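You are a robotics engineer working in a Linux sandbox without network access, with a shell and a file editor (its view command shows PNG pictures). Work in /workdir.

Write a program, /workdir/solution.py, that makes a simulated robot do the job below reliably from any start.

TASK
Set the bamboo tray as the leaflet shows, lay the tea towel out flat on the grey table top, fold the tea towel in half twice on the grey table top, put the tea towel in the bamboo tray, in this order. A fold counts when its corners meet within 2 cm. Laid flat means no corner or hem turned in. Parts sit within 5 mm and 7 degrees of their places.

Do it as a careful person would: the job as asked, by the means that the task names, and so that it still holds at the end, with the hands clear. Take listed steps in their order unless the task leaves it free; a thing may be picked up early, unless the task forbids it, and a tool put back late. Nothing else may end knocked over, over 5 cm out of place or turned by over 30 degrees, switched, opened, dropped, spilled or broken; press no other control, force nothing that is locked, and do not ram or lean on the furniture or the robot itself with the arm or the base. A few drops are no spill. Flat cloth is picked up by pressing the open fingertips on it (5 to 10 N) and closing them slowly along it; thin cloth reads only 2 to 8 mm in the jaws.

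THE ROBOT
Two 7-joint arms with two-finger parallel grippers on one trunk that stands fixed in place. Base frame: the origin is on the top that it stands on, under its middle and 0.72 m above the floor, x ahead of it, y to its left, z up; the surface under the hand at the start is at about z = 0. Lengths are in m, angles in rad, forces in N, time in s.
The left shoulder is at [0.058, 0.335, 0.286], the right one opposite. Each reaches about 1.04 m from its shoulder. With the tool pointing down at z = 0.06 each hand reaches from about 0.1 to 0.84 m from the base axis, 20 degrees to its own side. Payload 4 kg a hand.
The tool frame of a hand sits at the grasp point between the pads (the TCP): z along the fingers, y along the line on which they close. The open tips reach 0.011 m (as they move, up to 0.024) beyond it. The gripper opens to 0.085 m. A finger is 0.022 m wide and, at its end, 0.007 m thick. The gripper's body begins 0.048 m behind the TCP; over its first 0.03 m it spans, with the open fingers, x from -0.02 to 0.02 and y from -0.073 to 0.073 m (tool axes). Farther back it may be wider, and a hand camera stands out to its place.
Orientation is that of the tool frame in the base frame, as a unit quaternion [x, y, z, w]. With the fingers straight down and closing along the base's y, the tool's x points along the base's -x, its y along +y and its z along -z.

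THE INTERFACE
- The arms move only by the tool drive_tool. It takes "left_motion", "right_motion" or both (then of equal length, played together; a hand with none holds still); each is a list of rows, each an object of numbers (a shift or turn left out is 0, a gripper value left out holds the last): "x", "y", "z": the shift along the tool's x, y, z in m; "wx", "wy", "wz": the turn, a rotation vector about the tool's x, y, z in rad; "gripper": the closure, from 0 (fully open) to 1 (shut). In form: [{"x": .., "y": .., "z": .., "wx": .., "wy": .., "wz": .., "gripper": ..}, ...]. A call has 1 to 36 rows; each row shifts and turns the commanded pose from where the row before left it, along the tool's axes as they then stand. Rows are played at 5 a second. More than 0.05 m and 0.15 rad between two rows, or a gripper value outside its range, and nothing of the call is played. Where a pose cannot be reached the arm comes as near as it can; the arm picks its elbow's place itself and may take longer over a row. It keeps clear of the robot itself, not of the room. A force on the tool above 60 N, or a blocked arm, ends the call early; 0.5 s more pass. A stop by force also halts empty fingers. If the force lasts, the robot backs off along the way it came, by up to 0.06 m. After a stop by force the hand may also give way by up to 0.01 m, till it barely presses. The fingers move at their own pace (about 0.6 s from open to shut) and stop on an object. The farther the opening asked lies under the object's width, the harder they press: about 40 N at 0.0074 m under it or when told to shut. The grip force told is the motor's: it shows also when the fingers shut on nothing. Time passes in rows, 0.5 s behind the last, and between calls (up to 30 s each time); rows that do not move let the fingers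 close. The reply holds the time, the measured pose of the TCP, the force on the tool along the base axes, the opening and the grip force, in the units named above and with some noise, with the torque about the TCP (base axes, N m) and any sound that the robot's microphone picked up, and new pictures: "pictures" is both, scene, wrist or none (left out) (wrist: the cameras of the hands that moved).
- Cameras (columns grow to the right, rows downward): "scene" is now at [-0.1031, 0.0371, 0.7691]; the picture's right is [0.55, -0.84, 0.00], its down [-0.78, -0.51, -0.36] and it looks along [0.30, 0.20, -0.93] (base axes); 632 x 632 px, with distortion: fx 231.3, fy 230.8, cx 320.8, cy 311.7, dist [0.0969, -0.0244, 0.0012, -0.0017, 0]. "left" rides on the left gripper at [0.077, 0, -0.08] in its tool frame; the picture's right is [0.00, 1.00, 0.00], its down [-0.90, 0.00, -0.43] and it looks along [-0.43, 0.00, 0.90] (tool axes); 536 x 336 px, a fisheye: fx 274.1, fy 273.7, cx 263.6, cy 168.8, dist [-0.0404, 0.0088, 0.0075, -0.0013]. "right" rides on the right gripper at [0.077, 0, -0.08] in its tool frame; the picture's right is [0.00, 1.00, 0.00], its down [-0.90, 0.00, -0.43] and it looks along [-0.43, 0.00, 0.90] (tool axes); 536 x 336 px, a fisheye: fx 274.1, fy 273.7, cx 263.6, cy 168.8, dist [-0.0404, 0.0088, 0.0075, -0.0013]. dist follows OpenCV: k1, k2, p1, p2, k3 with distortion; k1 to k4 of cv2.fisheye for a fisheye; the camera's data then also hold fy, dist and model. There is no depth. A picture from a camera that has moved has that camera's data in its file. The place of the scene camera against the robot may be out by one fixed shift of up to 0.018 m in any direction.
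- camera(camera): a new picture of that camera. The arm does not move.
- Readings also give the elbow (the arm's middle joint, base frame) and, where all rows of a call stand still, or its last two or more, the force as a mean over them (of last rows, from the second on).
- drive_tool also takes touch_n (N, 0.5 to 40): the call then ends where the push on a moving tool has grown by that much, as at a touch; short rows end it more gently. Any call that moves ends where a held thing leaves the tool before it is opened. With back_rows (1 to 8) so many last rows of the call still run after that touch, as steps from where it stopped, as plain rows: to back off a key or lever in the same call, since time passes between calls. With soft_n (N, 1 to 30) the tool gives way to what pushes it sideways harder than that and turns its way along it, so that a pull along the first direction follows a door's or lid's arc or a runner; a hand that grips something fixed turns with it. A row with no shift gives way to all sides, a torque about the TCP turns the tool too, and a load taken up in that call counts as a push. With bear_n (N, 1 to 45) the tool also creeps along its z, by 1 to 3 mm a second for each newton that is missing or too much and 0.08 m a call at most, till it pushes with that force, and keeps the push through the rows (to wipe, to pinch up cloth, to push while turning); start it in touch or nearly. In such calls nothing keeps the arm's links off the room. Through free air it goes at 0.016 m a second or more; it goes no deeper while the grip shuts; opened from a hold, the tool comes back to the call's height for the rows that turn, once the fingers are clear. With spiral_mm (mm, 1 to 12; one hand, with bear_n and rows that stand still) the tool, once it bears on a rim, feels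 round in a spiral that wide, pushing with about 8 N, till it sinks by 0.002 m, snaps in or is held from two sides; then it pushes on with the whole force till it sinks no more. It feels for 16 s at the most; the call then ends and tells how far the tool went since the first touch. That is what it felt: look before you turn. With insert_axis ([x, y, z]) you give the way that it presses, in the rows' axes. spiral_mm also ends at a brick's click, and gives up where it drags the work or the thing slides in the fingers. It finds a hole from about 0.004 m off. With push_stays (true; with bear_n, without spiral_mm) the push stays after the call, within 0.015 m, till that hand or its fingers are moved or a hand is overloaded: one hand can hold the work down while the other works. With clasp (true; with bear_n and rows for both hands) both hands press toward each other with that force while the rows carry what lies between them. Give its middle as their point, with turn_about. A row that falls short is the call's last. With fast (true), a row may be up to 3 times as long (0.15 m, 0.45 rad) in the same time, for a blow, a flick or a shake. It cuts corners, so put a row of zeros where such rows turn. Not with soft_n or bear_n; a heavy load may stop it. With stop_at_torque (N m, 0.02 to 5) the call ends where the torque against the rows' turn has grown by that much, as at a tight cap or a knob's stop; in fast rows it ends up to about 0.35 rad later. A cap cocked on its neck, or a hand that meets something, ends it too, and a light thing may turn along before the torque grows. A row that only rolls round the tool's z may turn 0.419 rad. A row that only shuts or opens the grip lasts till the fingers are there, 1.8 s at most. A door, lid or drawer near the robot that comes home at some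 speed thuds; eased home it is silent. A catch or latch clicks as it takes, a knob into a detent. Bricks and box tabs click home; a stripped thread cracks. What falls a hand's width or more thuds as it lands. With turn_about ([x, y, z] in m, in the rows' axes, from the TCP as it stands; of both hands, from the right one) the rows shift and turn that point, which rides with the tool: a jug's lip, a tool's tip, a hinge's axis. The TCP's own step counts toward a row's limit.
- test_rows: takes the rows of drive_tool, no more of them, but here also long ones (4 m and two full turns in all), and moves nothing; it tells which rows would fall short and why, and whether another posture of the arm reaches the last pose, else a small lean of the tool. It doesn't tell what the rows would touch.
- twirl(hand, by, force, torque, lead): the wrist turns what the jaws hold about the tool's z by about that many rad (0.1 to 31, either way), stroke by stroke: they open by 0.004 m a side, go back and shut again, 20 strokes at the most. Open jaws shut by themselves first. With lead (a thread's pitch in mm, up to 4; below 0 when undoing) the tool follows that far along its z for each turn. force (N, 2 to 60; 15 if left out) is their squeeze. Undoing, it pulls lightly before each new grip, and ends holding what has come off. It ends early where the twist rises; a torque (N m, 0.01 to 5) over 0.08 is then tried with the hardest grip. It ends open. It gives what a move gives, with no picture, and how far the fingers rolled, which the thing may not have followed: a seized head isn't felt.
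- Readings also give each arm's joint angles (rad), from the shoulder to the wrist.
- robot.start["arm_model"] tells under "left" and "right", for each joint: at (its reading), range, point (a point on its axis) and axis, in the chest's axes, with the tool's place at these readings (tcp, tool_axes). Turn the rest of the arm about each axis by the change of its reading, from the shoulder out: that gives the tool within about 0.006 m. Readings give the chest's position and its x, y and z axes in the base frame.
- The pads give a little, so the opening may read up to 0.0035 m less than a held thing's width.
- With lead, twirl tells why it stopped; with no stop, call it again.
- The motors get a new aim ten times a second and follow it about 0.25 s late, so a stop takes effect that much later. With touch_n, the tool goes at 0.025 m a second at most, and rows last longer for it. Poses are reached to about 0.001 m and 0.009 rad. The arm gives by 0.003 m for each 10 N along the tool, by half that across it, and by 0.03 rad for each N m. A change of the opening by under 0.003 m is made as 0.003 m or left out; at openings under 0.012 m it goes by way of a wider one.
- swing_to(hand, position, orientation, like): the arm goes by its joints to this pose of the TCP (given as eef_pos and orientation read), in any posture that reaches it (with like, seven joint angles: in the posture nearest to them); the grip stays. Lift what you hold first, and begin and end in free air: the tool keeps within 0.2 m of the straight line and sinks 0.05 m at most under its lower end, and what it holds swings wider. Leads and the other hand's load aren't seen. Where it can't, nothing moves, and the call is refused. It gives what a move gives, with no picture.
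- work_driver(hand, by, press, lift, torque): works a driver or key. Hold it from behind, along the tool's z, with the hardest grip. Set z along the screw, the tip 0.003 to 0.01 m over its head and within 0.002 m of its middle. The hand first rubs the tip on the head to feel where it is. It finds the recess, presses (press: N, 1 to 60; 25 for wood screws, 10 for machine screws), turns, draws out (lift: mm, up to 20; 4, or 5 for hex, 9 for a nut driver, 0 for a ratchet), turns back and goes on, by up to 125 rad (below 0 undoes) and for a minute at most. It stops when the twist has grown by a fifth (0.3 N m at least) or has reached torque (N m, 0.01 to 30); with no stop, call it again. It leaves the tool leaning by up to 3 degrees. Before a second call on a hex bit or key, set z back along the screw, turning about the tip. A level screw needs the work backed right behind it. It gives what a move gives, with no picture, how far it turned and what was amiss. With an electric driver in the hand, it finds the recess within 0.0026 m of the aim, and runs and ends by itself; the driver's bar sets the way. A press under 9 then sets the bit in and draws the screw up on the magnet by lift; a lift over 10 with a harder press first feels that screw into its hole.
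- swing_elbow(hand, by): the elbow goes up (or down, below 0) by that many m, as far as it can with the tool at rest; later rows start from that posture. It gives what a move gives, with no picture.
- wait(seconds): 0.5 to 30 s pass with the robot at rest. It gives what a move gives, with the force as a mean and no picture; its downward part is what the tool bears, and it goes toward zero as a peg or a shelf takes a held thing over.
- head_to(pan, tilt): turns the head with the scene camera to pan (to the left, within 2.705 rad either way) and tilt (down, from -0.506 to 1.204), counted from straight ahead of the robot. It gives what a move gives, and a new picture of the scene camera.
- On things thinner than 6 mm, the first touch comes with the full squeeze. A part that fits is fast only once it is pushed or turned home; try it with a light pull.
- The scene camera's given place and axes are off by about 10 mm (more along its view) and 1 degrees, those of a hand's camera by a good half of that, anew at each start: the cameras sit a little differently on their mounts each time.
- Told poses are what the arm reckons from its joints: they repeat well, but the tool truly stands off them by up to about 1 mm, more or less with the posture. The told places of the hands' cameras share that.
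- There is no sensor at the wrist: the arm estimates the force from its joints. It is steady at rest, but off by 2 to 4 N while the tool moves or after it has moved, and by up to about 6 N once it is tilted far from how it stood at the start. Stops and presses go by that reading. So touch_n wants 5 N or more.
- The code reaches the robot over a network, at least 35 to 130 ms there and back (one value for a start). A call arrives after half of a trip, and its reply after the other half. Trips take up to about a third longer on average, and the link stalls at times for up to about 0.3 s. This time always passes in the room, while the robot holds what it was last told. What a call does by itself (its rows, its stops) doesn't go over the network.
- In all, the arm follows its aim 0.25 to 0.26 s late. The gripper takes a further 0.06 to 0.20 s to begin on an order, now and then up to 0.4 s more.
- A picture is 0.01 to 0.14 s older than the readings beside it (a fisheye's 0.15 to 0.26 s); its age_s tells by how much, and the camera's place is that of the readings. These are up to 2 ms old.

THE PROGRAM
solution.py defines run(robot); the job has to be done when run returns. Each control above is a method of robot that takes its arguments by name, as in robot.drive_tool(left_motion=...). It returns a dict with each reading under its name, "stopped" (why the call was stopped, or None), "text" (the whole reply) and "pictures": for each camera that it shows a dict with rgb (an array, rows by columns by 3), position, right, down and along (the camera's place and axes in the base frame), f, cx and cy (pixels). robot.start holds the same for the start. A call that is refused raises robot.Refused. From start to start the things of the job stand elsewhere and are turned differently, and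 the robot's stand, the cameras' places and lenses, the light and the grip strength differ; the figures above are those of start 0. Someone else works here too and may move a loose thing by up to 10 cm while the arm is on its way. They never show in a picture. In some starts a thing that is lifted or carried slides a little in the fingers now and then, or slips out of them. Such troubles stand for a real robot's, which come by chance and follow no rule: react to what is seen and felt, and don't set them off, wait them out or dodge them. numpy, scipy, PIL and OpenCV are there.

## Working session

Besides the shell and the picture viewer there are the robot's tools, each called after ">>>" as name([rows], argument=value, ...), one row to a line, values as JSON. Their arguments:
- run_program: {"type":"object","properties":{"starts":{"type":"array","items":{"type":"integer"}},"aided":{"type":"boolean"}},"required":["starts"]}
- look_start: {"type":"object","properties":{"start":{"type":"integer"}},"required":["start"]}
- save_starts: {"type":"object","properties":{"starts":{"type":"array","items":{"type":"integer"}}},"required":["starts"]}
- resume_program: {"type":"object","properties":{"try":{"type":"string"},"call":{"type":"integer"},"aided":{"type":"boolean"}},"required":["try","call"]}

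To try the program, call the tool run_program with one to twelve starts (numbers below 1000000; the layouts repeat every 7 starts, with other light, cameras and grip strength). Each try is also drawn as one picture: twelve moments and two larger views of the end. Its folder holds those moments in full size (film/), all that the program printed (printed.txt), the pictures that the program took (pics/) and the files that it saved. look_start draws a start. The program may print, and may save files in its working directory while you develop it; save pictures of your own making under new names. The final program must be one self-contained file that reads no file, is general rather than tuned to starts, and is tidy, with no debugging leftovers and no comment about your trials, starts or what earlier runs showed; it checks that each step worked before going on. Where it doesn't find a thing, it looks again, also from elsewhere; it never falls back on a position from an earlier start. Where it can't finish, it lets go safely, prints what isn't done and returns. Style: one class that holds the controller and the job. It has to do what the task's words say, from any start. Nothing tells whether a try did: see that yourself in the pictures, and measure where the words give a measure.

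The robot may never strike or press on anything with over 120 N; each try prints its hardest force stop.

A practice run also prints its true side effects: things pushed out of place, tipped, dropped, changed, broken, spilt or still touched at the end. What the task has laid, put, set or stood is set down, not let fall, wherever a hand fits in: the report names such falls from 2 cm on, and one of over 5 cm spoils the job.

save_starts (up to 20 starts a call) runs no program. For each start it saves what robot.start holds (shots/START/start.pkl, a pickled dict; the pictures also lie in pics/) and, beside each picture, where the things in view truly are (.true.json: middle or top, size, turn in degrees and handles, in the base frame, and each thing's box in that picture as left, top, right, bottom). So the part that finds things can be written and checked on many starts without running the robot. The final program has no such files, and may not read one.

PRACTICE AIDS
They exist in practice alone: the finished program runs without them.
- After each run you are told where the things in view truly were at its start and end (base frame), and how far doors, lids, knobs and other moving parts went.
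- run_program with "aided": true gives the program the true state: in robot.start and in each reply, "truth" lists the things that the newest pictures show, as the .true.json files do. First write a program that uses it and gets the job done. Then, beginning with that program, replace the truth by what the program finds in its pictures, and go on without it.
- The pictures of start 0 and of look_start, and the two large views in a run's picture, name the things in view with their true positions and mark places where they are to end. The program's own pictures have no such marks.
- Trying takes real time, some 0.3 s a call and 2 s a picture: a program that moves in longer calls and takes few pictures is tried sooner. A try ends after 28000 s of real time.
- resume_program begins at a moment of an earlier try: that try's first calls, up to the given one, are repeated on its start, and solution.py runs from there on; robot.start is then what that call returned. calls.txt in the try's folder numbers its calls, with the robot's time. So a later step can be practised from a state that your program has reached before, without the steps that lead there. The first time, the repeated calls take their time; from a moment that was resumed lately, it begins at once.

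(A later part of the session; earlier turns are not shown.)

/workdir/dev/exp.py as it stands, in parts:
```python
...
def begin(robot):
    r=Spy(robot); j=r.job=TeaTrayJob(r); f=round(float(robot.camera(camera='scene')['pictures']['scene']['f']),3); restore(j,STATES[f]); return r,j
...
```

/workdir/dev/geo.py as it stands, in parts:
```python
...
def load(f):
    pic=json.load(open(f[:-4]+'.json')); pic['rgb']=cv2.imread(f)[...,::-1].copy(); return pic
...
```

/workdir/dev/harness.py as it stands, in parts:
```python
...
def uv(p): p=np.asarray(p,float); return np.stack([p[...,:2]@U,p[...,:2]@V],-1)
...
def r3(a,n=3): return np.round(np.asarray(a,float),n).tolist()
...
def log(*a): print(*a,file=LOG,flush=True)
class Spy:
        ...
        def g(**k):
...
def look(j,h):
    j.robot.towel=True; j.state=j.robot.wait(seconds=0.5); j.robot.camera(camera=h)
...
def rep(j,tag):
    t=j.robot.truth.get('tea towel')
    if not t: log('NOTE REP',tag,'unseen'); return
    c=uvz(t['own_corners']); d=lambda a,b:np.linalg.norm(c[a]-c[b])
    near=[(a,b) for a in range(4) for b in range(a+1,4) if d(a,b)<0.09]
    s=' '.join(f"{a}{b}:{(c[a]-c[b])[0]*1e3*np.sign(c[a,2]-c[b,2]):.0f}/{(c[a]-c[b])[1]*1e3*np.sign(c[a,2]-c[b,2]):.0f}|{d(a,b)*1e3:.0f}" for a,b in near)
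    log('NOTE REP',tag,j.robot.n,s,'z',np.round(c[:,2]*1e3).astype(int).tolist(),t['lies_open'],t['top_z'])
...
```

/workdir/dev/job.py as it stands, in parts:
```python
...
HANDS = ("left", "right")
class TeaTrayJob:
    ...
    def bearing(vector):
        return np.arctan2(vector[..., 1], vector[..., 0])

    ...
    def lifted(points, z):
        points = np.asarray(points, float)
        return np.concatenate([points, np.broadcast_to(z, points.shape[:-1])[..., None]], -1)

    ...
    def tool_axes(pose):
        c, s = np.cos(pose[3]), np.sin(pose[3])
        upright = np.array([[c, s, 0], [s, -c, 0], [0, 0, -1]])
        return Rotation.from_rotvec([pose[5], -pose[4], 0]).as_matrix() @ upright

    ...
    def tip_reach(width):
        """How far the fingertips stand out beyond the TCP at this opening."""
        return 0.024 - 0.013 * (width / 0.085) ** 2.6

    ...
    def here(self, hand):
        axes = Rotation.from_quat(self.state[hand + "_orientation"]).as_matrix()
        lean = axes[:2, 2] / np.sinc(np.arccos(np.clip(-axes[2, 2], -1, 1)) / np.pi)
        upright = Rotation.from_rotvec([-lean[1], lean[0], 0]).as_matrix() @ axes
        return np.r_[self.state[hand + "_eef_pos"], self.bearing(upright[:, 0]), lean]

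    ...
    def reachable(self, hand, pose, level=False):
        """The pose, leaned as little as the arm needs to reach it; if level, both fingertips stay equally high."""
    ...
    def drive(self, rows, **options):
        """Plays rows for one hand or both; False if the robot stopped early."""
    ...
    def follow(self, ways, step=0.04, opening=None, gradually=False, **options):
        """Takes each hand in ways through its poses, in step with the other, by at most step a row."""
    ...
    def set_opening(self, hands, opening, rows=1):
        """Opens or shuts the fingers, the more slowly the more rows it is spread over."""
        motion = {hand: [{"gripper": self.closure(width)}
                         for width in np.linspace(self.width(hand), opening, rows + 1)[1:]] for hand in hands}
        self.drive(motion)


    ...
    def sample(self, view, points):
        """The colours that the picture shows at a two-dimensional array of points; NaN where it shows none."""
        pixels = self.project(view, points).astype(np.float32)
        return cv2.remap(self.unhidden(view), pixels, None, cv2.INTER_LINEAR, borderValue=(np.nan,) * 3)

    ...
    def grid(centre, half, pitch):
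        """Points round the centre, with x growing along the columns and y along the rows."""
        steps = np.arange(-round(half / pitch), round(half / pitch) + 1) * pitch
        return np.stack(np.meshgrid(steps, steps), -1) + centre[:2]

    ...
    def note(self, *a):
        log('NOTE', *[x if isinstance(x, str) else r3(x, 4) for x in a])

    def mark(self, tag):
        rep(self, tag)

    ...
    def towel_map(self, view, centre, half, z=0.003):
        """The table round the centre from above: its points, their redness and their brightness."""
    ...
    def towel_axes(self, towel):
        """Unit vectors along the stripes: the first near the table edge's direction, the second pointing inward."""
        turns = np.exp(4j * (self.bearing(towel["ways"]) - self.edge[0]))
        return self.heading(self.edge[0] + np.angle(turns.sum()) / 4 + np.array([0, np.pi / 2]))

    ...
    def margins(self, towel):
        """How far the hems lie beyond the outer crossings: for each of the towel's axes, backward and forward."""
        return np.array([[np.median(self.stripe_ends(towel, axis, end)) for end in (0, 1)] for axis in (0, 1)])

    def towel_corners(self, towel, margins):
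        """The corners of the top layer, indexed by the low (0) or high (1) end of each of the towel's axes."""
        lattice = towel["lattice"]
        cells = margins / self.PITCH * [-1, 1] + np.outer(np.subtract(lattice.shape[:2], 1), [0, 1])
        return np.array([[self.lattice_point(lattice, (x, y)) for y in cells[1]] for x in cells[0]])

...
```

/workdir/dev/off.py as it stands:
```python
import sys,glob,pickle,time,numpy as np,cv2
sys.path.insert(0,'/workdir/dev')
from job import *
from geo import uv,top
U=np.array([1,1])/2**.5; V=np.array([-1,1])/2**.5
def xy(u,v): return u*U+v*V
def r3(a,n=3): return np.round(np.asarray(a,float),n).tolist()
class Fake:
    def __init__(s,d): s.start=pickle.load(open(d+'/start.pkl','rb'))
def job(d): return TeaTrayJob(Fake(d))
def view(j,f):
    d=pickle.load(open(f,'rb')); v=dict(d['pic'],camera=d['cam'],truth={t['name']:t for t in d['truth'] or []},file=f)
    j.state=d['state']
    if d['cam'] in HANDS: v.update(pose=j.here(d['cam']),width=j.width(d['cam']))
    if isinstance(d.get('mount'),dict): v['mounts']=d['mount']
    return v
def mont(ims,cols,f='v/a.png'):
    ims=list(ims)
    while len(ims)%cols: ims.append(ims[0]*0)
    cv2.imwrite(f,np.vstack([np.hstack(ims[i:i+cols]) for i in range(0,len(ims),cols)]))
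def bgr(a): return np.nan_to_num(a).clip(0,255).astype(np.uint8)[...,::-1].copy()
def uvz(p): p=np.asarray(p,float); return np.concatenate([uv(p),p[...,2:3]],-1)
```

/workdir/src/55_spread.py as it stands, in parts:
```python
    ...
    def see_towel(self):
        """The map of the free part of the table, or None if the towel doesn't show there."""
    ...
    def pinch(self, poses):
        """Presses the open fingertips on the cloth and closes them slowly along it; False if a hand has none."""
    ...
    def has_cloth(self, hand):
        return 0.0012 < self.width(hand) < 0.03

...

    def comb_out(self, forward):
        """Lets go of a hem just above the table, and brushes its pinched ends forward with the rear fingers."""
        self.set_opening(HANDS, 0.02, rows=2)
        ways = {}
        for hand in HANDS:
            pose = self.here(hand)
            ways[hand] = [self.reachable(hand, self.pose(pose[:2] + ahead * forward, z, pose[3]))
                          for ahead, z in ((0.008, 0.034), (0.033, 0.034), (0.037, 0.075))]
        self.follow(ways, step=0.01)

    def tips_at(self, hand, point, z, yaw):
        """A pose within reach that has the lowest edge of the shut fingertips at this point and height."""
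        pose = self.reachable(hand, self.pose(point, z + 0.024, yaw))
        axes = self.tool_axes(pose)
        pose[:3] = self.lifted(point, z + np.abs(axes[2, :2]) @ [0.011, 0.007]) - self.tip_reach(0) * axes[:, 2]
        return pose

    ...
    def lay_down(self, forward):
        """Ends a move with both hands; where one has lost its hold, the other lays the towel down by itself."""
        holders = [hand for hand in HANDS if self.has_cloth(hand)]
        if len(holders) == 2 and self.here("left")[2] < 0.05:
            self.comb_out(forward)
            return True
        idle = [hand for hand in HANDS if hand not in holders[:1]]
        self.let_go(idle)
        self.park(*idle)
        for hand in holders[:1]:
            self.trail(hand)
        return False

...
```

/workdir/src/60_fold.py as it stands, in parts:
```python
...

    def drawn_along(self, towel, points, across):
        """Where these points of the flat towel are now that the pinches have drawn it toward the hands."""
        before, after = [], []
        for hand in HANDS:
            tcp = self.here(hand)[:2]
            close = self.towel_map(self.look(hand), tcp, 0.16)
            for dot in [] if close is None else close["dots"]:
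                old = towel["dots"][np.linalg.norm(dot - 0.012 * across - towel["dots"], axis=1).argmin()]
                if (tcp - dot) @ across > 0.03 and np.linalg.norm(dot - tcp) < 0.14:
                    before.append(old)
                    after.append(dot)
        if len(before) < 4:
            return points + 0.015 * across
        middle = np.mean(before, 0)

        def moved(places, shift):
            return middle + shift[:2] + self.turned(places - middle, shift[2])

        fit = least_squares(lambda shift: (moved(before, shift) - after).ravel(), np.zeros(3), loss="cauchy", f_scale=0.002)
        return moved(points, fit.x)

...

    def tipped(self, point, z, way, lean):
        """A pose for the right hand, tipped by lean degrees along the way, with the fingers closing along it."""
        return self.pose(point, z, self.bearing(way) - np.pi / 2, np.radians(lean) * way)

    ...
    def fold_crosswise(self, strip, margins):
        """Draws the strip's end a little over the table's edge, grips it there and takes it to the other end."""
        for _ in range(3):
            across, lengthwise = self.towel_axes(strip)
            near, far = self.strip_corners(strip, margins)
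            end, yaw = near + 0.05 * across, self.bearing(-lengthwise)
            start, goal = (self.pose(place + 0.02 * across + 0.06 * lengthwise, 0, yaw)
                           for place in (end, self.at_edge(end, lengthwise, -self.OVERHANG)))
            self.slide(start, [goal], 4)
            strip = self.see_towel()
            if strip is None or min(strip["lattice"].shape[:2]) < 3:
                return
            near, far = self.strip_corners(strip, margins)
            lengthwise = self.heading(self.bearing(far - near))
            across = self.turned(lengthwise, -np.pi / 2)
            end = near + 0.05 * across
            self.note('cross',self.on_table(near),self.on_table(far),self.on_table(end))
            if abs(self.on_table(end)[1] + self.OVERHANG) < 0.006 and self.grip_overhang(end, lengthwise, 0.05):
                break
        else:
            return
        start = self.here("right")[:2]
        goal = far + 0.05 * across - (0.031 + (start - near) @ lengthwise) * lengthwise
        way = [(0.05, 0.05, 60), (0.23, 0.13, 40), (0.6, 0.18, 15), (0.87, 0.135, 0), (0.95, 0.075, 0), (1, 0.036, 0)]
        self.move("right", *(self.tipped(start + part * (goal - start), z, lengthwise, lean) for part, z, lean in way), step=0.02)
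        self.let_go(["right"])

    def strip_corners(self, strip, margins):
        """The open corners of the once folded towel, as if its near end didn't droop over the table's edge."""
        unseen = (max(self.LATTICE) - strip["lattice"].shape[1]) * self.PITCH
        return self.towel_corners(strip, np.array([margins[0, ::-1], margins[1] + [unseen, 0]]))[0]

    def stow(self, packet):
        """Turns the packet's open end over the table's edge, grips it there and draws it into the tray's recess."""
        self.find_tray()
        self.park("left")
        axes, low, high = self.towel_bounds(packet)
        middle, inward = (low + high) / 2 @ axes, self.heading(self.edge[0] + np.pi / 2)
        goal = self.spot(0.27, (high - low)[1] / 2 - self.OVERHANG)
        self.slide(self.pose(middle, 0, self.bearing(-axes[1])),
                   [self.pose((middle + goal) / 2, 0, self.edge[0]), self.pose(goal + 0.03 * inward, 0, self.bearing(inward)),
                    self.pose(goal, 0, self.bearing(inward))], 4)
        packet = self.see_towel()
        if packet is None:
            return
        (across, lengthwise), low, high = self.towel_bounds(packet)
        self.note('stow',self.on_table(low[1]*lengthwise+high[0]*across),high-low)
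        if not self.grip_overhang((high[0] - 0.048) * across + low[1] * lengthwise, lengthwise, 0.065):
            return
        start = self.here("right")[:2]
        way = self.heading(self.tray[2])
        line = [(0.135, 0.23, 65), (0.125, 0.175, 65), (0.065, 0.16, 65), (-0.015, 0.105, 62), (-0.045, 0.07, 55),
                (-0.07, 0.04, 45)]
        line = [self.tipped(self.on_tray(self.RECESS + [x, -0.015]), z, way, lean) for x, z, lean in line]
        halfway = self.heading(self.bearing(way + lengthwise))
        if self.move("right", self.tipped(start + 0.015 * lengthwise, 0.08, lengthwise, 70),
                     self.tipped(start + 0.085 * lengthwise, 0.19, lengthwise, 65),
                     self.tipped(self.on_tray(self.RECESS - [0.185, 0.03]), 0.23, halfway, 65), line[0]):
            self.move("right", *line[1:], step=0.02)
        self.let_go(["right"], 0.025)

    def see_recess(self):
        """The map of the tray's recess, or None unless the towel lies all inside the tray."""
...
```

```bash
cd /workdir && cat mk.sh mkr.sh dev/harness.py dev/b1.py dev/b2.py dev/full.py dev/resumes.txt dev/fl.sh dev/raw.py dev/ts.py dev/tz.py; ls runs | tail -20
```

```text
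#!/bin/bash
# mk.sh [experiment.py]: builds solution.py from src (with the dev harness if an experiment is given)
cd /workdir
cat src/[0-8]*.py > dev/job.py
if [ -n "$1" ]; then cat dev/job.py dev/harness.py "$1" > solution.py; else cat dev/job.py src/9*.py > solution.py; fi
python3 -m py_compile solution.py && date
#!/bin/bash
cd /workdir; cat > dev/body.py; python3 dev/mkres.py dev/body.py > dev/exp.py && ./mk.sh dev/exp.py

import pickle, time
U=np.array([1,1])/2**.5; V=np.array([-1,1])/2**.5
def uv(p): p=np.asarray(p,float); return np.stack([p[...,:2]@U,p[...,:2]@V],-1)
def uvz(p): p=np.asarray(p,float); return np.concatenate([uv(p),p[...,2:3]],-1)
def xy(u,v): return u*U+v*V
def Y(a): return np.radians(a+45)
def P(u,v,z,yaw,lean=0,toward=0): return TeaTrayJob.pose(xy(u,v),z,Y(yaw),np.radians(lean)*TeaTrayJob.heading(Y(toward)))
def r3(a,n=3): return np.round(np.asarray(a,float),n).tolist()
LOG=open('log.txt','w')
def log(*a): print(*a,file=LOG,flush=True)
class Spy:
    """logs calls and saves pictures with their truth"""
    def __init__(s,robot):
        s._r=robot; s.Refused=robot.Refused; s.n=0; s.truth={t['name']:t for t in robot.start.get('truth',[])}; s.last=robot.start
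        s.start=dict(robot.start); s.start.setdefault('arm_model',ARM); s.job=None; s.t0=time.time()
        pickle.dump(s.start,open('start.pkl','wb'))
    def __getattr__(s,name):
        f=getattr(s._r,name)
        def g(**k):
            s.n+=1
            try: r=f(**k)
            except s.Refused as e: log(s.n,name,'REFUSED',e); raise
            if r.get('pictures'):
                s.truth={t['name']:t for t in r.get('truth',[])}
                for c,pic in r['pictures'].items():
                    pickle.dump(dict(pic=pic,cam=c,truth=r.get('truth'),state={k:v for k,v in s.last.items() if k not in('pictures','truth','arm_model','text')},mount={k:v.copy() for k,v in s.job.mounts.items()},edge=s.job.edge,tray=s.job.tray),open(f'p{s.n:04d}_{c}.pkl','wb'))
                t=s.truth.get('tea towel')
                log(s.n,name,k.get('camera'),*(['towel',r3(uvz(t['own_corners'])),t['lies_open'],t['top_z']] if t and s.towel else []))
            if 'left_eef_pos' in r and name!='test_rows':
                s.last=r
                hs=[h for h in HANDS if h+'_motion' in k or k.get('hand')==h]
                if name!='camera':
                  log(s.n,name,'t%.0f/%.0f'%(r['time_s'],time.time()-s.t0),{a:b for a,b in k.items() if 'motion' not in a and a not in('position','orientation','like','hand')} or '',
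                    *[f"{h[0]}{r3(uvz(r[h+'_eef_pos']),4)} w{r[h+'_width']} F{r[h+'_wrist_force']} q{r3(r[h+'_joint angles'],1)}" for h in hs],(r['stopped'] or '')[:150],
                    *[l[:140] for l in r['text'].split('\n') if ('sound' in l or 'short' in l or 'heard' in l or 'spiral' in l)])
            return r
        return g
    towel=False
ARM={'left': {'at': [-0.3831, 0.41539, 0.44942, 1.47061, -0.18186, 1.29748, -2.29197], 'range': [[-3.05433, 3.05433], [-2.19911, 2.19911], [-3.05433, 3.05433], [0.03491, 2.53073], [-3.05433, 3.05433], [-2.04204, 2.04204], [-3.05433, 3.05433]], 'point': [[0.06, 0.33, -0.1283], [0.058, 0.335, 0.0], [0.1343, 0.3726, 0.1925], [0.2176, 0.4, 0.3839], [0.3547, 0.5462, 0.3265], [0.4223, 0.6226, 0.2979], [0.4222, 0.6226, 0.1304]], 'axis': [[0.0, 0.0, -1.0], [-0.3738, 0.9275, 0.0], [0.3743, 0.1508, 0.915], [-0.7054, 0.6868, 0.1753], [0.6364, 0.7226, -0.2701], [-0.7502, 0.6612, 0.0013], [-0.0011, 0.0007, -1.0]], 'slides': [False, False, False, False, False, False, False], 'tcp': [0.4221, 0.6227, -0.0116], 'tool_axes': [[-1.0, 0.0012, 0.0011], [0.0012, 1.0, 0.0007], [-0.0011, 0.0007, -1.0]]}, 'right': {'at': [0.89989, 0.48293, 0.01361, 1.36886, -0.00628, 1.2877, 2.25531], 'range': [[-3.05433, 3.05433], [-2.19911, 2.19911], [-3.05433, 3.05433], [0.03491, 2.53073], [-3.05433, 3.05433], [-2.04204, 2.04204], [-3.05433, 3.05433]], 'point': [[0.06, -0.33, -0.1283], [0.0642, -0.3333, 0.0], [0.1299, -0.2608, 0.1864], [0.1857, -0.1803, 0.3726], [0.3075, -0.0211, 0.3148], [0.3717, 0.0578, 0.2855], [0.3718, 0.0582, 0.118]], 'axis': [[0.0, 0.0, 1.0], [-0.7832, 0.6217, 0.0], [-0.2887, -0.3637, -0.8857], [-0.7757, 0.6311, -0.0063], [-0.6078, -0.7442, 0.2772], [-0.7746, 0.6325, -0.0003], [-0.0017, -0.0016, 1.0]], 'slides': [False, False, False, False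, False, False, False], 'tcp': [0.3721, 0.0584, -0.024], 'tool_axes': [[-1.0, 0.0002, -0.0017], [0.0002, 1.0, 0.0016], [0.0017, 0.0016, -1.0]]}}
def tw(r,cam='scene'):
    r.towel=True; r.camera(camera=cam); t=r.truth.get('tea towel')
    return None if t is None else np.array(t['own_corners'])
def look(j,h):
    j.robot.towel=True; j.state=j.robot.wait(seconds=0.5); j.robot.camera(camera=h)
def pinch(j,ps,op=0.04,force=7):
    j.follow({h:[np.r_[p[:2],0.07,p[3:]],np.r_[p[:2],0.034,p[3:]]] for h,p in ps.items()},opening=op)
    for h,p in ps.items():
        j.move(h,np.r_[p[:2],0.01,p[3:]],step=0.004,touch_n=5)
        j.drive({h:[dict(gripper=float(g)) for g in np.linspace(j.closure(op),1,6)[1:]]+[{}]},bear_n=force)
def cp(j,h,c,i,k,m,along=0.02,inw=0.015,flip=False):
    """pinch pose at corner i, hem toward k, other hem toward m"""
    a=c[k,:2]-c[i,:2]; a/=np.linalg.norm(a); b=np.array([-a[1],a[0]]); b*=np.sign(b@(c[m,:2]-c[i,:2]))
    yaw=j.bearing(a if a@U>0 else -a)
    return j.reachable(h,j.pose(c[i,:2]+along*a+inw*b,0.025,yaw))
def hp(j,h,corner,a,body,along=0.02,inw=0.013,pref=0):
    """pinch pose: corner, hem direction a, a point on the body side"""
    a=a[:2]/np.linalg.norm(a[:2]); b=np.array([-a[1],a[0]]); b*=np.sign(b@(body[:2]-corner[:2]))
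    yaw=j.bearing(a)+(np.pi if h=='left' else 0)*0+pref
    return j.reachable(h,j.pose(corner[:2]+along*a+inw*b,0.025,yaw))
def lay(j,drop,vend,uc=0.305,travel=None):
    L,R=HANDS; r=j.robot; a,b=j.here(L),j.here(R); d=a[:2]-b[:2]; span=np.linalg.norm(d); rot=j.wrap(Y(0)-j.bearing(d))
    yl,yr=a[3]+rot,b[3]+rot; v0=vend-(travel or drop+0.06)
    def at(v,z,span): return {L:j.reachable(L,j.pose(xy(uc+span/2,v),z,yl)),R:j.reachable(R,j.pose(xy(uc-span/2,v),z,yr))}
    def go(ps,**k): return j.follow({h:[p[h] for p in ps] for h in HANDS},**k)
    go([{L:j.raised(a,0.08),R:j.raised(b,0.08)},at(v0,drop+0.04,span-0.01)])
    go([at(v0,drop+0.04,span+0.1)],step=0.002,touch_n=5)
    span=np.linalg.norm(j.here(L)[:2]-j.here(R)[:2])-0.006; log('span',span); tw(r)
    go([at(v0+0.03,drop+0.01,span),at(v0+0.3*(vend-v0),0.85*drop,span),at(v0+0.7*(vend-v0),0.4*drop,span),at(vend,0.034,span)],step=0.03)
    tw(r); j.set_opening([L,R],0.04)
    j.follow({L:[j.raised(j.here(L),0.06),P(0.55,-0.08,0.25,0)],R:[j.raised(j.here(R),0.06),P(0.3,-0.13,0.3,0)]},opening=0.085)
    look(j,R); return tw(r)
def pinch2(j,ps,op=0.024,force=8):
    j.follow({h:[np.r_[p[:2],0.07,p[3:]],np.r_[p[:2],0.036,p[3:]]] for h,p in ps.items()},opening=op)
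    j.follow({h:[np.r_[p[:2],0.029,p[3:]]] for h,p in ps.items()},step=0.004,touch_n=5)
    j.drive({h:[{},{},{}]+[dict(gripper=float(g)) for g in np.linspace(j.closure(op),1,5)[1:]]+[{}] for h in ps},bear_n=force)
    if min(j.width(h) for h in ps)<0.0006: raise SystemExit('missed')
def tc(j,h):
    look(j,h); return np.array(j.robot.truth['tea towel']['own_corners'])
def fold(j,ends,H,lean,zend=0.034):
    S={h:j.here(h) for h in ends}; ways={}
    for h,e in ends.items():
        s=S[h]; d=e-s[:2]; n=d/np.linalg.norm(d)
        ways[h]=[j.reachable(h,j.pose(s[:2]+d*t,zend+H*z,s[3],-n*np.radians(lean)*k)) for t,z,k in [(0.1,0.25,0),(0.3,0.8,0),(0.5,1,0.3),(0.75,0.75,0.7),(0.93,0.3,1),(1,0,1)]]
    j.follow(ways,step=0.02); tw(j.robot)
    j.set_opening(list(ends),0.025,2)
    j.follow({h:[j.here(h)+np.r_[-0.045*j.tool_axes(j.here(h))[:,2],0,0,0]] for h in ends},step=0.02)
def lay3(j,drop,end,way,travel):
    """lays along table yaw `way`, the hands' middle ending at end (u,v)"""
    L,R=HANDS; r=j.robot; a,b=j.here(L),j.here(R); d=a[:2]-b[:2]; span=np.linalg.norm(d)
    n=j.heading(Y(way)); t=j.heading(Y(90 if way==0 else 0)); rot=j.wrap(j.bearing(t)-j.bearing(d)); yl,yr=a[3]+rot,b[3]+rot; e=xy(*end)
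    def at(k,z,span): c=e-n*travel*(1-k); return {L:j.reachable(L,j.pose(c+t*span/2,z,yl)),R:j.reachable(R,j.pose(c-t*span/2,z,yr))}
    def go(ps,**k): return j.follow({h:[p[h] for p in ps] for h in HANDS},**k)
    go([{L:j.raised(a,0.08),R:j.raised(b,0.08)},at(0.4,drop+0.04,span-0.01),at(0,drop+0.04,span-0.01)])
    go([at(0,drop+0.04,span+0.1)],step=0.002,touch_n=5)
    span=np.linalg.norm(j.here(L)[:2]-j.here(R)[:2])-0.006; log('span',span); tw(r)
    go([at(0.1,drop+0.01,span),at(0.3,0.85*drop,span),at(0.5,0.63*drop,span),at(0.7,0.4*drop,span),at(1,0.034,span)],step=0.03)
    j.set_opening([L,R],0.04)
    j.follow({h:[j.raised(j.here(h),0.08)] for h in HANDS})
    return tw(r)
def restore(j,state):
    j.mounts={k:np.array(v) for k,v in state['mount'].items()}; j.edge=np.array(state['edge']); j.tray=np.array(state['tray']); j.placed=list(j.PARTS); j.robot.towel=True; j.board=np.r_[j.spot(-0.01,0.125),j.edge[0]]
def rep(j,tag):
    t=j.robot.truth.get('tea towel')
    if not t: log('NOTE REP',tag,'unseen'); return
    c=uvz(t['own_corners']); d=lambda a,b:np.linalg.norm(c[a]-c[b])
    near=[(a,b) for a in range(4) for b in range(a+1,4) if d(a,b)<0.09]
    s=' '.join(f"{a}{b}:{(c[a]-c[b])[0]*1e3*np.sign(c[a,2]-c[b,2]):.0f}/{(c[a]-c[b])[1]*1e3*np.sign(c[a,2]-c[b,2]):.0f}|{d(a,b)*1e3:.0f}" for a,b in near)
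    log('NOTE REP',tag,j.robot.n,s,'z',np.round(c[:,2]*1e3).astype(int).tolist(),t['lies_open'],t['top_z'])
def stage(j,tag,ends):
    out=[]
    for h in HANDS:
        v=j.look(h); t=j.towel_map(v,j.here(h)[:2],0.16,0.006); d=uv(t['dots']); e=ends[h]
        d=d[(np.abs(np.abs(d[:,1]-e[1])-0.06)<0.025)]; out.append(h[0]+str(np.sort(np.round((d[:,0]-e[0])*1e3).astype(int)).tolist()))
    c=uvz(j.robot.truth['tea towel']['own_corners']); k={h:np.argsort(np.abs(c[:,1]-ends[h][1]))[:2] for h in HANDS}
    log('NOTE',tag,j.robot.n,*out,*[h[0]+str(np.round((c[np.sort(k[h])]-np.r_[ends[h],0])*1e3).astype(int).tolist()) for h in HANDS])
def run(robot):
    r,j=begin(robot); log('NOTE result',j.fold_and_stow())
def run(robot):
    r,j=begin(robot); t=j.see_towel(); m=j.margins(t); c=j.towel_corners(t,m); across,lw=j.towel_axes(t); log('NOTE margins',r3(m))
    ends={"left":(1,-lw),"right":(0,lw)}
    j.pinch({h:j.pose(c[1,e]+0.018*i-0.016*across,0,j.bearing(i)) for h,(e,i) in ends.items()})
    c=j.drawn_along(t,c,across); S={h:j.here(h) for h in HANDS}; G={}; E={h:uv(c[0,e]) for h,(e,i) in ends.items()}
    for h,(e,i) in ends.items():
        line=c[0,e]-c[1,e]; G[h]=S[h][:2]+line*(1-2*(S[h][:2]-c[1,e])@line/(line@line)); log('NOTE held',r3((c[1,e]-S[h][:2])@across))
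    def at(h,part,z,lean,more=0): return j.reachable(h,j.pose(S[h][:2]+part*(G[h]-S[h][:2])-more*across,z,S[h][3],lean*across))
    j.follow({h:[at(h,*a) for a in ((0.1,0.06,0),(0.3,0.11,0),(0.5,0.13,0.1),(0.75,0.108,0.22),(0.93,0.062,0.31,0.012),(1,0.036,0.31,0.022))] for h in HANDS},step=0.02)
    stage(j,'over',E)
    j.follow({h:[at(h,1,0.032,0.31,0.01)] for h in HANDS},step=0.005); stage(j,'back',E)
    j.set_opening(HANDS,0.03,rows=3); stage(j,'open',E)
    j.follow({h:[at(h,1,0.035,0,0.015),at(h,1,0.035,0,0.05),at(h,1,0.06,0,0.05)] for h in HANDS},step=0.01); stage(j,'comb',E)
    s=j.see_towel(); rep(j,'laid'); j.smooth(np.array([j.outer_corner(s,(0,e)) for e in (0,1)]),across); j.see_towel(); rep(j,'smooth')
def run(robot):
    r=Spy(robot); j=r.job=TeaTrayJob(r); j.do_job()
032_start4 035_start14 035_start15 035_start16 035_start17 035_start18 035_start19 035_start20
#!/bin/bash
# fl.sh run_start from-pattern [grep]: compact log
sed -n "/$2/,\$p" /workdir/runs/$1/log.txt | grep -v " wait " | grep -E "${3:-.}" | sed 's/drive_tool//; s/camera right towel//; s/NOTE //; s/stopped in row \([0-9]*\) (\([a-z]*\) hand): the force on the tool.*/touch\1/; s, q\[[^]]*\],,g; s/0\.\([0-9]\)/.\1/g' | tr -d ",'" | cut -c1-${W:-190}
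# raw.py cols scale run n n ...: raw pictures
import sys,glob,pickle,cv2,numpy as np
cols,sc,R=int(sys.argv[1]),float(sys.argv[2]),sys.argv[3]; ims=[]
for n in sys.argv[4:]:
    if ':' in n: R,n=n.split(':')
    f=glob.glob(f'/workdir/runs/{R}/p{int(n):04d}_*.pkl')[0]; d=pickle.load(open(f,'rb')); im=d['pic']['rgb'][...,::-1]
    if d['cam']=='scene': im=cv2.resize(im[175:385,190:525],(536,336),interpolation=cv2.INTER_CUBIC)
    im=cv2.resize(im,None,fx=sc,fy=sc,interpolation=cv2.INTER_AREA); cv2.putText(im,f.split('/')[-1][:-4],(4,14),0,0.5,(0,255,255),1); ims.append(im)
while len(ims)%cols: ims.append(ims[0]*0)
cv2.imwrite('/workdir/v/a.png',np.vstack([np.hstack(ims[i:i+cols]) for i in range(0,len(ims),cols)]))
# ts.py cols run...: overview pictures of the towel with detections and chosen grips
import sys; sys.path.insert(0,'/workdir/dev')
from tv import *
cols=int(sys.argv[1]); res=float(os.environ.get('RES',0.0016)); ims=[]
for R in sys.argv[2:]:
    R='/workdir/runs/'+R; j=job(R); j.note=lambda *a:None; row=[]
    lines=open(R+'/log.txt').read().split('\n')
    for f in sorted(glob.glob(R+'/p0*right.pkl')):
        v=load(j,f); t=v['truth'].get('tea towel'); n=int(f.split('/')[-1][1:5])
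        if not t or abs(v['pose'][2]-0.36)>0.01 or abs(uv(v['pose'])[0]-0.35)>0.02: continue
        k=[i for i,l in enumerate(lines) if l.startswith(f'{n} camera')][0]
        g=[l for l in lines[k+1:k+4] if l.startswith('NOTE grips')]
        def extra(im,px,tm):
            if g:
                a=eval('['+g[0].split(' ',2)[2].replace(', ',',').replace(' ',',')+']'); m=j.spot(*a[1]); d=j.heading(np.radians(a[2])+j.edge[0])*a[3]/2
                cv2.circle(im,px(m+d),7,(255,0,255),2); cv2.circle(im,px(m-d),7,(0,255,255),2)
            cv2.putText(im,f"{R[-7:]} {n} {t['lies_open']} z{t['top_z']}",(2,12),0,0.45,(0,0,0),1)
        row.append(draw(j,v,H=0.245,m=(0.3,-0.14),res=res,extra=extra)[0])
    if len(sys.argv)>3:
        row=row[int(os.environ.get('FROM',0)):][:cols]; row+= [np.zeros((int(round(0.245/res))*2+1,)*2+(3,),np.uint8)]*(cols-len(row))
    ims+=row
mont(ims,cols)
# tz.py cols H res file[:u,v]...: plain top views, centred on the towel
import sys; sys.path.insert(0,'/workdir/dev')
from tv import *
cols,H,res=int(sys.argv[1]),float(sys.argv[2]),float(sys.argv[3]); ims=[]; j=job('/workdir/runs/032_start4')
for a in sys.argv[4:]:
    r,n,*m=a.split(':'); f=glob.glob(f'/workdir/runs/{r}/p{int(n):04d}_*.pkl')[0]; v=load(j,f); t=v['truth'].get('tea towel'); c=np.array(t['own_corners'])
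    m=np.array(eval(m[0])) if m else uv(j.towel_map(v,c.mean(0),0.3)['dots'].mean(0)); g=j.grid(m,H,res)[::-1]
    im=bgr(j.sample(v,j.lifted(g[...,:1]*U+g[...,1:]*V,0.005))); im=(im*(150/max(60,j.table_colour(v).mean()))).clip(0,255).astype(np.uint8)
    for k,p in enumerate(uv(c)):
        q=(int((p[0]-m[0]+H)/res),int((m[1]+H-p[1])/res)); cv2.circle(im,q,2,(0,160,0),-1); cv2.putText(im,str(k),q,0,0.4,(0,130,0),1)
    cv2.putText(im,a[4:20],(2,12),0,0.45,(0,0,0),1); ims.append(im)
mont(ims,cols)
034_start4
035_start14
035_start15
035_start16
035_start17
035_start18
035_start19
035_start20
036_start16
037_start16
038_start16
039_start18
040_start19
041_start19
042_start19
043_start19
044_start19
045_start19
046_start19
047_start18
```

```bash
cd /workdir && for r in 045_start19 046_start19 047_start18; do echo $r; grep NOTE runs/$r/log.txt | cut -c1-260; done; cat dev/mkres.py; python3 - <<'E'
import pickle,glob
f=sorted(glob.glob('/workdir/runs/047_start18/p*.pkl'))[-1]
d=pickle.load(open(f,'rb'))
print([t for t in d['truth'] if t['name']=='tea towel'])
E
```

```text
045_start19
NOTE felt -0.0006
NOTE REP fold 42 23:-28/20|36 z [1, 4, 14, 3] 0.48 0.042
046_start19
NOTE margins [[0.027, 0.014], [0.014, 0.025]]
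NOTE held 0.036
NOTE held 0.039
NOTE over 17 l[50, 93] r[29, 100] l[[-11, 0, 1], [22, -29, 14]] r[[21, 1, 23], [0, 4, 1]]
NOTE back 22 l[19, 53, 92] r[31, 69, 105] l[[-11, 0, 1], [34, -30, 11]] r[[33, 2, 20], [3, 4, 1]]
NOTE open 27 l[17, 53, 92] r[27, 67, 105] l[[-12, 0, 1], [34, -36, 24]] r[[20, 0, 14], [2, 3, 1]]
NOTE comb 32 l[16, 52, 91] r[27, 66, 104] l[[-12, 0, 1], [8, -19, 22]] r[[18, -2, 3], [2, 3, 1]]
NOTE REP laid 37 01:20/-20|35 23:16/-5|17 z [1, 22, 3, 1] 0.52 0.022
NOTE REP smooth 46 01:17/-20|34 23:0/-0|23 z [1, 23, 1, 1] 0.53 0.023
047_start18
NOTE margins [[0.026, 0.014], [0.014, 0.025]]
NOTE held 0.031
NOTE held 0.029
NOTE over 17 l[12, 47, 85, 126] r[20, 55, 92, 145] l[[-6, 2, 1], [17, -3, 11]] r[[14, 0, 20], [2, 1, 1]]
NOTE back 22 l[16, 45, 83] r[23, 58, 94, 143] l[[-6, 2, 1], [29, -3, 8]] r[[25, 1, 16], [5, 1, 1]]
NOTE open 27 l[45, 83] r[19, 58, 94, 143] l[[-6, 2, 1], [39, -10, 26]] r[[11, -1, 14], [4, 0, 1]]
NOTE comb 32 l[8, 44, 83] r[19, 58, 96, 139] l[[-6, 2, 1], [0, 1, 20]] r[[9, -2, 2], [4, 0, 1]]
NOTE REP laid 37 01:6/-1|20 23:5/-2|5 z [1, 20, 2, 1] 0.51 0.02
NOTE REP smooth 46 01:3/1|16 23:5/-2|5 z [1, 17, 2, 1] 0.52 0.017
# mkres.py body.py: experiment that restores the state of whichever known run it is resumed in
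import sys,glob,pickle,numpy as np
S={}
for R in sorted(glob.glob('/workdir/runs/*_start*')):
    if R.split('/')[-1] not in open('/workdir/dev/resumes.txt').read().split(): continue
    fs=sorted(glob.glob(R+'/p0*.pkl')); d=pickle.load(open(fs[-1],'rb'))
    sc=[f for f in fs if 'scene' in f][0]; key=round(float(pickle.load(open(sc,'rb'))['pic']['f']),3)
    S[key]=dict(mount={k:np.round(v,5).tolist() for k,v in d['mount'].items()},edge=None if d['edge'] is None else np.round(d['edge'],5).tolist(),tray=np.round(d['tray'],5).tolist())
print('STATES=',S)
print('''def begin(robot):
    r=Spy(robot); j=r.job=TeaTrayJob(r); f=round(float(robot.camera(camera='scene')['pictures']['scene']['f']),3); restore(j,STATES[f]); return r,j''')
print(open(sys.argv[1]).read())
[{'name': 'tea towel', 'centre': [0.256, 0.059, 0.003], 'corners': [[0.341, -0.102, 0.001], [0.441, -0.008, 0.011], [0.168, 0.226, 0.002], [0.079, 0.126, 0.001]], 'top_z': 0.017, 'own_corners': [[0.079, 0.126, 0.001], [0.08, 0.129, 0.017], [0.346, -0.1, 0.002], [0.341, -0.102, 0.001]], 'lies_open': 0.52}]
```

```bash
cd /workdir && ls runs/047_start18/*.pkl | xargs -n1 basename | tr '\n' ' '; ls runs/047_start18 runs/047_start18/film; W=170 dev/fl.sh 047_start18 '^33 ' | head -20; python3 - <<'E'
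import pickle,glob,cv2,numpy as np
ims=[]
for r,n in (('047_start18',25),('047_start18',30),('046_start19',25),('046_start19',30)):
    d=pickle.load(open(glob.glob(f'/workdir/runs/{r}/p{n:04d}_*.pkl')[0],'rb')); im=d['pic']['rgb'][60:300,120:420,::-1]
    ims.append(cv2.resize(im,None,fx=1.7,fy=1.7,interpolation=cv2.INTER_CUBIC))
cv2.imwrite('/workdir/v/a.png',np.vstack([np.hstack(ims[:2]),np.hstack(ims[2:])]))
E
```

```text
p0004_right.pkl p0010_left.pkl p0012_right.pkl p0015_left.pkl p0017_right.pkl p0020_left.pkl p0022_right.pkl p0025_left.pkl p0027_right.pkl p0030_left.pkl p0032_right.pkl p0037_right.pkl p0046_right.pkl start.pkl runs/047_start18:
calls.txt
film
film.png
log.txt
p0004_right.pkl
p0010_left.pkl
p0012_right.pkl
p0015_left.pkl
p0017_right.pkl
p0020_left.pkl
p0022_right.pkl
p0025_left.pkl
p0027_right.pkl
p0030_left.pkl
p0032_right.pkl
p0037_right.pkl
p0046_right.pkl
pics
printed.txt
solution.py
start.pkl

runs/047_start18/film:
00_541s.png
01_541s.png
02_542s.png
03_542s.png
04_542s.png
05_571s.png
06_571s.png
07_602s.png
08_602s.png
09_602s.png
10_615s.png
11_615s.png
33  t587/90  l[.6781 -.0222 .3309] w.0847 F[.2 .7 1.2] 
34  t589/91  r[.1495 -.3182 .1499] w.03 F[-.7 -.9 1.3] 
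35  t592/92  r[.3502 -.1609 .3608] w.0851 F[.3 -1.0 2.7] 
37  [[.167 .016 .001] [.173 .015 .02] [.179 -.336 .002] [.174 -.334 .001]] .51 .02
REP laid 37 01:6/-1|20 23:5/-2|5 z [1 20 2 1] .51 .02
38  t598/98  l[.2094 -.0632 .0851] w.0 F[-.8 .3 .4] r[.2121 -.2546 .0849] w.0 F[-1.2 .7 1.6] 
39  t602/105  l[.1815 -.0026 .031] w.0 F[.0 .6 -.1] r[.1905 -.3195 .0296] w.0 F[-.6 .0 1.3] 
40  t604/109 {bear_n: 8} l[.1814 -.0025 .0269] w.0 F[-.5 .0 7.1] r[.1911 -.319 .0264] w.0 F[-2.0 -2.1 9.5] 
41  t605/111  l[.1824 -.0012 .0827] w.0 F[-.3 .8 .2] r[.1896 -.3185 .0821] w.0 F[-.1 -.8 .0] 
42  t609/115  l[.6802 -.0204 .3314] w.0851 F[-.5 1.0 .6] 
43  t610/116  r[.19 -.3183 .1501] w.0 F[-.4 -1.0 1.0] 
44  t614/118  r[.35 -.1598 .3584] w.0851 F[-1.1 -2.1 -.3] 
46  [[.145 .033 .001] [.148 .035 .017] [.174 -.315 .002] [.169 -.313 .001]] .52 .017
REP smooth 46 01:3/1|16 23:5/-2|5 z [1 17 2 1] .52 .017
```

View /workdir/v/a.png

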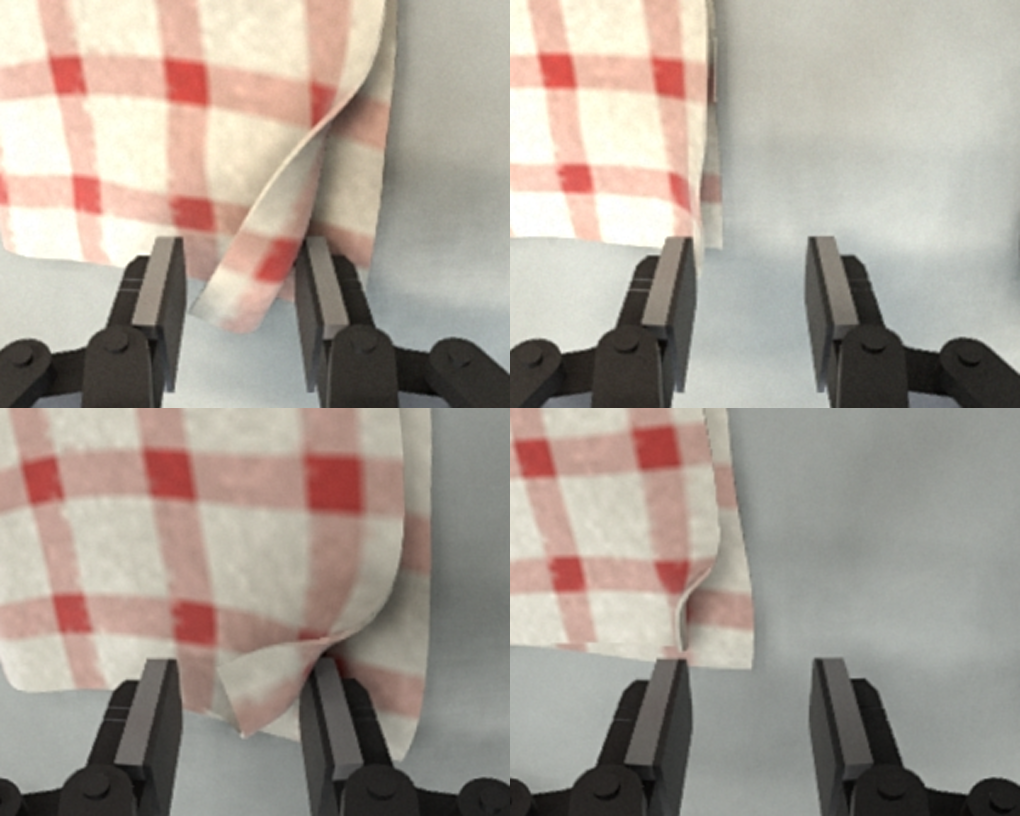

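```bash
cd /workdir && cat dev/tv.py; cat > dev/hold.py <<'E'
# hold.py run:call...: top views round the hand while it holds the hem
import sys; sys.path.insert(0,'/workdir/dev')
from tv import *
ims=[]; j=job('/workdir/runs/032_start4'); j.note=lambda *a:None
for a in sys.argv[2:]:
    r,n=a.split(':'); v=load(j,glob.glob(f'/workdir/runs/{r}/p{int(n):04d}_*.pkl')[0]); c=np.array(v['truth']['tea towel']['own_corners'])
    H,res=0.075,0.0006; m=uv(v['pose'])+[0.025,-0.03 if v['camera']=='left' else 0.03]; g=j.grid(m,H,res)[::-1]
    im=bgr(j.sample(v,j.lifted(g[...,:1]*U+g[...,1:]*V,0.003))); px=lambda p:(int((p[0]-m[0]+H)/res),int((m[1]+H-p[1])/res))
    for p in c: cv2.circle(im,px(uv(p)),3,(0,160,0) if p[2]<0.0025 else (255,0,0),-1)
    t=j.towel_map(v,v['pose'][:2],0.16,0.005)
    for p in ([] if t is None else uv(t['dots'])): cv2.circle(im,px(p),4,(0,0,0),1)
    cv2.putText(im,a[:20],(2,12),0,0.45,(0,0,0),1); ims.append(im)
mont(ims,int(sys.argv[1]))
E
python3 dev/hold.py 4 047_start18:10 047_start18:15 046_start19:10 046_start19:15 047_start18:12 047_start18:17 046_start19:12 046_start19:17
```

```text
import sys,os; sys.path.insert(0,'/workdir/dev')
from off import *
def draw(j,v,H=0.23,m=None,res=0.001,extra=None):
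    t=v['truth'].get('tea towel'); c=None if t is None else np.array(t['own_corners'])
    if m is None: m=uv(c).mean(0)
    g=j.grid(np.array(m),H,res)[::-1]
    im=bgr(j.sample(v,j.lifted(g[...,:1]*U+g[...,1:]*V,0.003)))
    im=(im*(170/max(60,j.table_colour(v).mean()))).clip(0,255).astype(np.uint8)
    px=lambda p:(int(round((uv(p)[0]-m[0]+H)/res)),int(round((m[1]+H-uv(p)[1])/res)))
    tm=j.towel_map(v,xy(*m),H+0.06)
    if tm is not None:
        for o in j.outlines(tm['area']):
            pts=tm['points'][o[:,0,1],o[:,0,0]]; cv2.polylines(im,[np.array([px(p) for p in pts])],True,(0,200,200),1)
        for d,w,l,h in zip(tm['dots'],tm['ways'],tm['lengths'],tm['hems']>=0):
            cv2.circle(im,px(d),5 if h.sum()>1 else 1,(255,0,0) if h.sum()>1 else (0,0,0),-1)
            for k in range(4):
                if h[k]: cv2.line(im,px(d),px(d+w[k]*l[k]),(255,0,0),2)
    if c is not None:
        for k,p in enumerate(c): cv2.circle(im,px(p),2,(0,160,0),-1); cv2.putText(im,str(k),px(p),0,0.5,(0,160,0),2)
    if extra: extra(im,px,tm)
    return im,tm
def load(j,f):
    v=view(j,f); j.mounts=v.get('mounts') or {c:np.zeros(6) for c in j.mounts}
    d=pickle.load(open(f,'rb')); j.edge=d.get('edge') if d.get('edge') is not None else np.array([np.pi/4,-0.3575])
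    if d.get('tray') is not None: j.tray=d['tray']
    return v
if __name__=='__main__':
    j=job('runs/032_start4'); ims=[]
    for f in sys.argv[2:]:
        t0=time.time(); im,tm=draw(j,load(j,f),H=0.21,res=0.0011); ims.append(im); print(f,None if tm is None else (len(tm['dots']),tm['hems'].sum()),round(time.time()-t0,2))
    mont(ims,int(sys.argv[1]))
```

View /workdir/v/a.png

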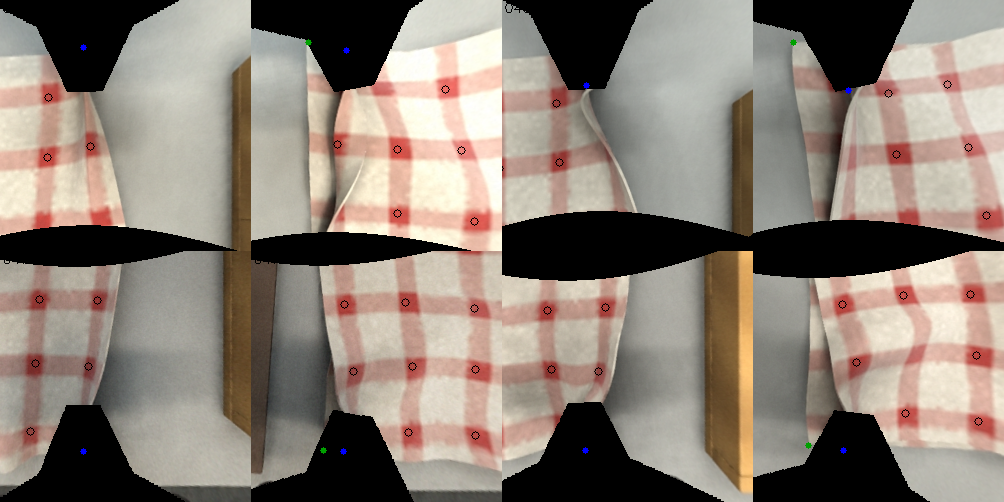

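```bash
cd /workdir && cp -r src dev/src_0200 && python3 - <<'E'
import re
s=open('src/60_fold.py').read()
a=s.index('    def drawn_along'); b=s.index('    def tipped')
s=s[:a]+'''    def corner_near(self, hand, corner, axes, margins, row):
        """Where a layer's corner lies, near the given place, going by its crossings from this row on."""
        close = self.towel_map(self.look(hand), corner, 0.16, 0.003 + 0.003 * row)
        if close is None:
            return corner
        cells = ((close["dots"] - corner) @ axes.T - margins) / self.PITCH
        cells = cells[(np.abs(cells[:, 0] - 1.25 * row - 0.3) < 0.95) & (cells[:, 1] < 2.5 - row * (len(axes) - 1.5))]
        phases = np.angle(np.exp(2j * np.pi * cells).sum(0)) / (2 * np.pi)
        self.note('corner',hand,row,len(cells),phases*40)
        return corner + self.PITCH * phases @ axes

    def fold_over(self, hems, arc):
        """Takes the held hem along the arc onto the other one, and lays it on anew till their corners meet.

        For each hand, hems holds the corner to be met, the axes across and along the hem from there, the margins
        of the lower and the upper layer, and where on these axes the hand is expected to end.
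        """
        starts = {hand: self.here(hand) for hand in hems}

        def follow_arc(stations):
            ways = {}
            for hand, hem in hems.items():
                start, goal = starts[hand], hem["corner"] + hem["end"] @ hem["axes"]
                ways[hand] = [self.reachable(hand, self.pose(start[:2] + part * (goal - start[:2]), z, start[3],
                                                             lean * hem["axes"][0])) for part, z, lean in stations]
            self.follow(ways, step=0.02)

        for approach in (arc[:-2], arc[-2:-4:-1], arc[-2:-4:-1]):
            follow_arc(approach)
            for hand, hem in hems.items():
                hem["corner"] = self.corner_near(hand, hem["corner"], hem["axes"], hem["lower"], 0)
            follow_arc(arc[-2:])
            misses = [hem["axes"] @ (self.corner_near(hand, hem["corner"], hem["axes"], hem["upper"], 1) - hem["corner"])
                      for hand, hem in hems.items()]
            self.mark('HELD')
            if np.abs(misses).max() < 0.005 or not all(self.has_cloth(hand) for hand in hems):
                break
            for hem, miss in zip(hems.values(), misses):
                hem["end"] = hem["end"] - np.clip(miss, [-0.02, -0.005], [0.02, 0.005])

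    def fold_lengthwise(self, towel, margins):
        """Takes the long hem next to the tray over to the other one with both hands; False if they got no hold."""
        corners, (across, lengthwise) = self.towel_corners(towel, margins), self.towel_axes(towel)
        grips, hems = {}, {}
        for hand, end, inward in (("left", 1, -lengthwise), ("right", 0, lengthwise)):
            grips[hand] = self.pose(corners[1, end] + 0.018 * inward - 0.016 * across, 0, self.bearing(inward))
            hems[hand] = dict(corner=corners[0, end] + 0.012 * across, axes=np.array([across, inward]), end=[0.018, 0.018],
                              lower=margins[[0, 1], [0, end]], upper=margins[[0, 1], [1, end]])
        if not self.pinch(grips):
            return False
        self.fold_over(hems, [(0.1, 0.06, 0), (0.3, 0.11, 0), (0.5, 0.13, 0.1), (0.75, 0.108, 0.22), (0.93, 0.062, 0.31),
                              (1, 0.033, 0.31)])
        self.lay_down(-across)
        return True

'''+s[b:]
s=s.replace("(cells[:, 1] < 2.5 - row * (len(axes) - 1.5))","(cells[:, 1] < 2.5)")
a=s.index('        start = self.here("right")[:2]\n        goal = far'); b=s.index('    def strip_corners')
s=s[:a]+'''        held = (self.here("right")[:2] - near) @ lengthwise
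        hem = dict(corner=far, axes=np.array([-lengthwise, across]), end=[0.031 + held, 0.05],
                   lower=margins[[1, 0], [1, 1]], upper=margins[[1, 0], [0, 0]])
        self.fold_over({"right": hem}, [(0.05, 0.05, -1.05), (0.23, 0.13, -0.7), (0.6, 0.18, -0.26), (0.85, 0.135, 0),
                                        (0.95, 0.075, 0), (1, 0.037, 0)])
        self.comb_out(["right"], lengthwise)

'''+s[b:]
s=s.replace("""        line = [(0.135, 0.23, 65), (0.125, 0.175, 65), (0.065, 0.16, 65), (-0.015, 0.105, 62), (-0.045, 0.07, 55),
                (-0.07, 0.04, 45)]""","""        line = [(0.115, 0.23, 65), (0.105, 0.175, 65), (0.045, 0.16, 65), (-0.035, 0.105, 62), (-0.063, 0.07, 55),
                (-0.086, 0.04, 45)]""")
open('src/60_fold.py','w').write(s)
s=open('src/55_spread.py').read()
a=s.index('    def comb_out'); b=s.index('    def tips_at')
s=s[:a]+'''    def comb_out(self, hands, forward):
        """Lets go of a hem just above the table; the rear fingers brush its pinched parts forward and press them flat."""
        starts = {hand: self.here(hand) for hand in hands}
        tips = {hand: pose[:2] + self.tip_reach(0) * self.tool_axes(pose)[:2, 2] for hand, pose in starts.items()}

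        def at(ahead, more=0.0):
            return {hand: [self.reachable(hand, self.pose(tips[hand] + ahead * forward, pose[2] + more, pose[3]), level=True)]
                    for hand, pose in starts.items()}

        self.set_opening(hands, 0.03, rows=3)
        for ahead, more in ((0.026, 0.0), (0.037, 0.05)):
            self.follow(at(ahead), step=0.01)
            self.drive({hand: [{}] * 6 for hand in hands}, bear_n=8)
            self.follow(at(ahead, more), step=0.02)

'''+s[b:]
s=s.replace("self.comb_out(forward)","self.comb_out(HANDS, forward)")
open('src/55_spread.py','w').write(s)
E
cat > dev/b3.py <<'E'
def run(robot):
    r,j=begin(robot); t=j.see_towel(); m=j.margins(t); log('NOTE margins',r3(m))
    j.fold_lengthwise(t,m); s=j.see_towel(); rep(j,'FOLD1')
    j.fold_crosswise(s,m); p=j.see_towel(); rep(j,'FOLD2')
    j.stow(p); j.see_recess(); rep(j,'STOWED')
E
./mkr.sh < dev/b3.py
```

```text
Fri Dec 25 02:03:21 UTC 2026
```

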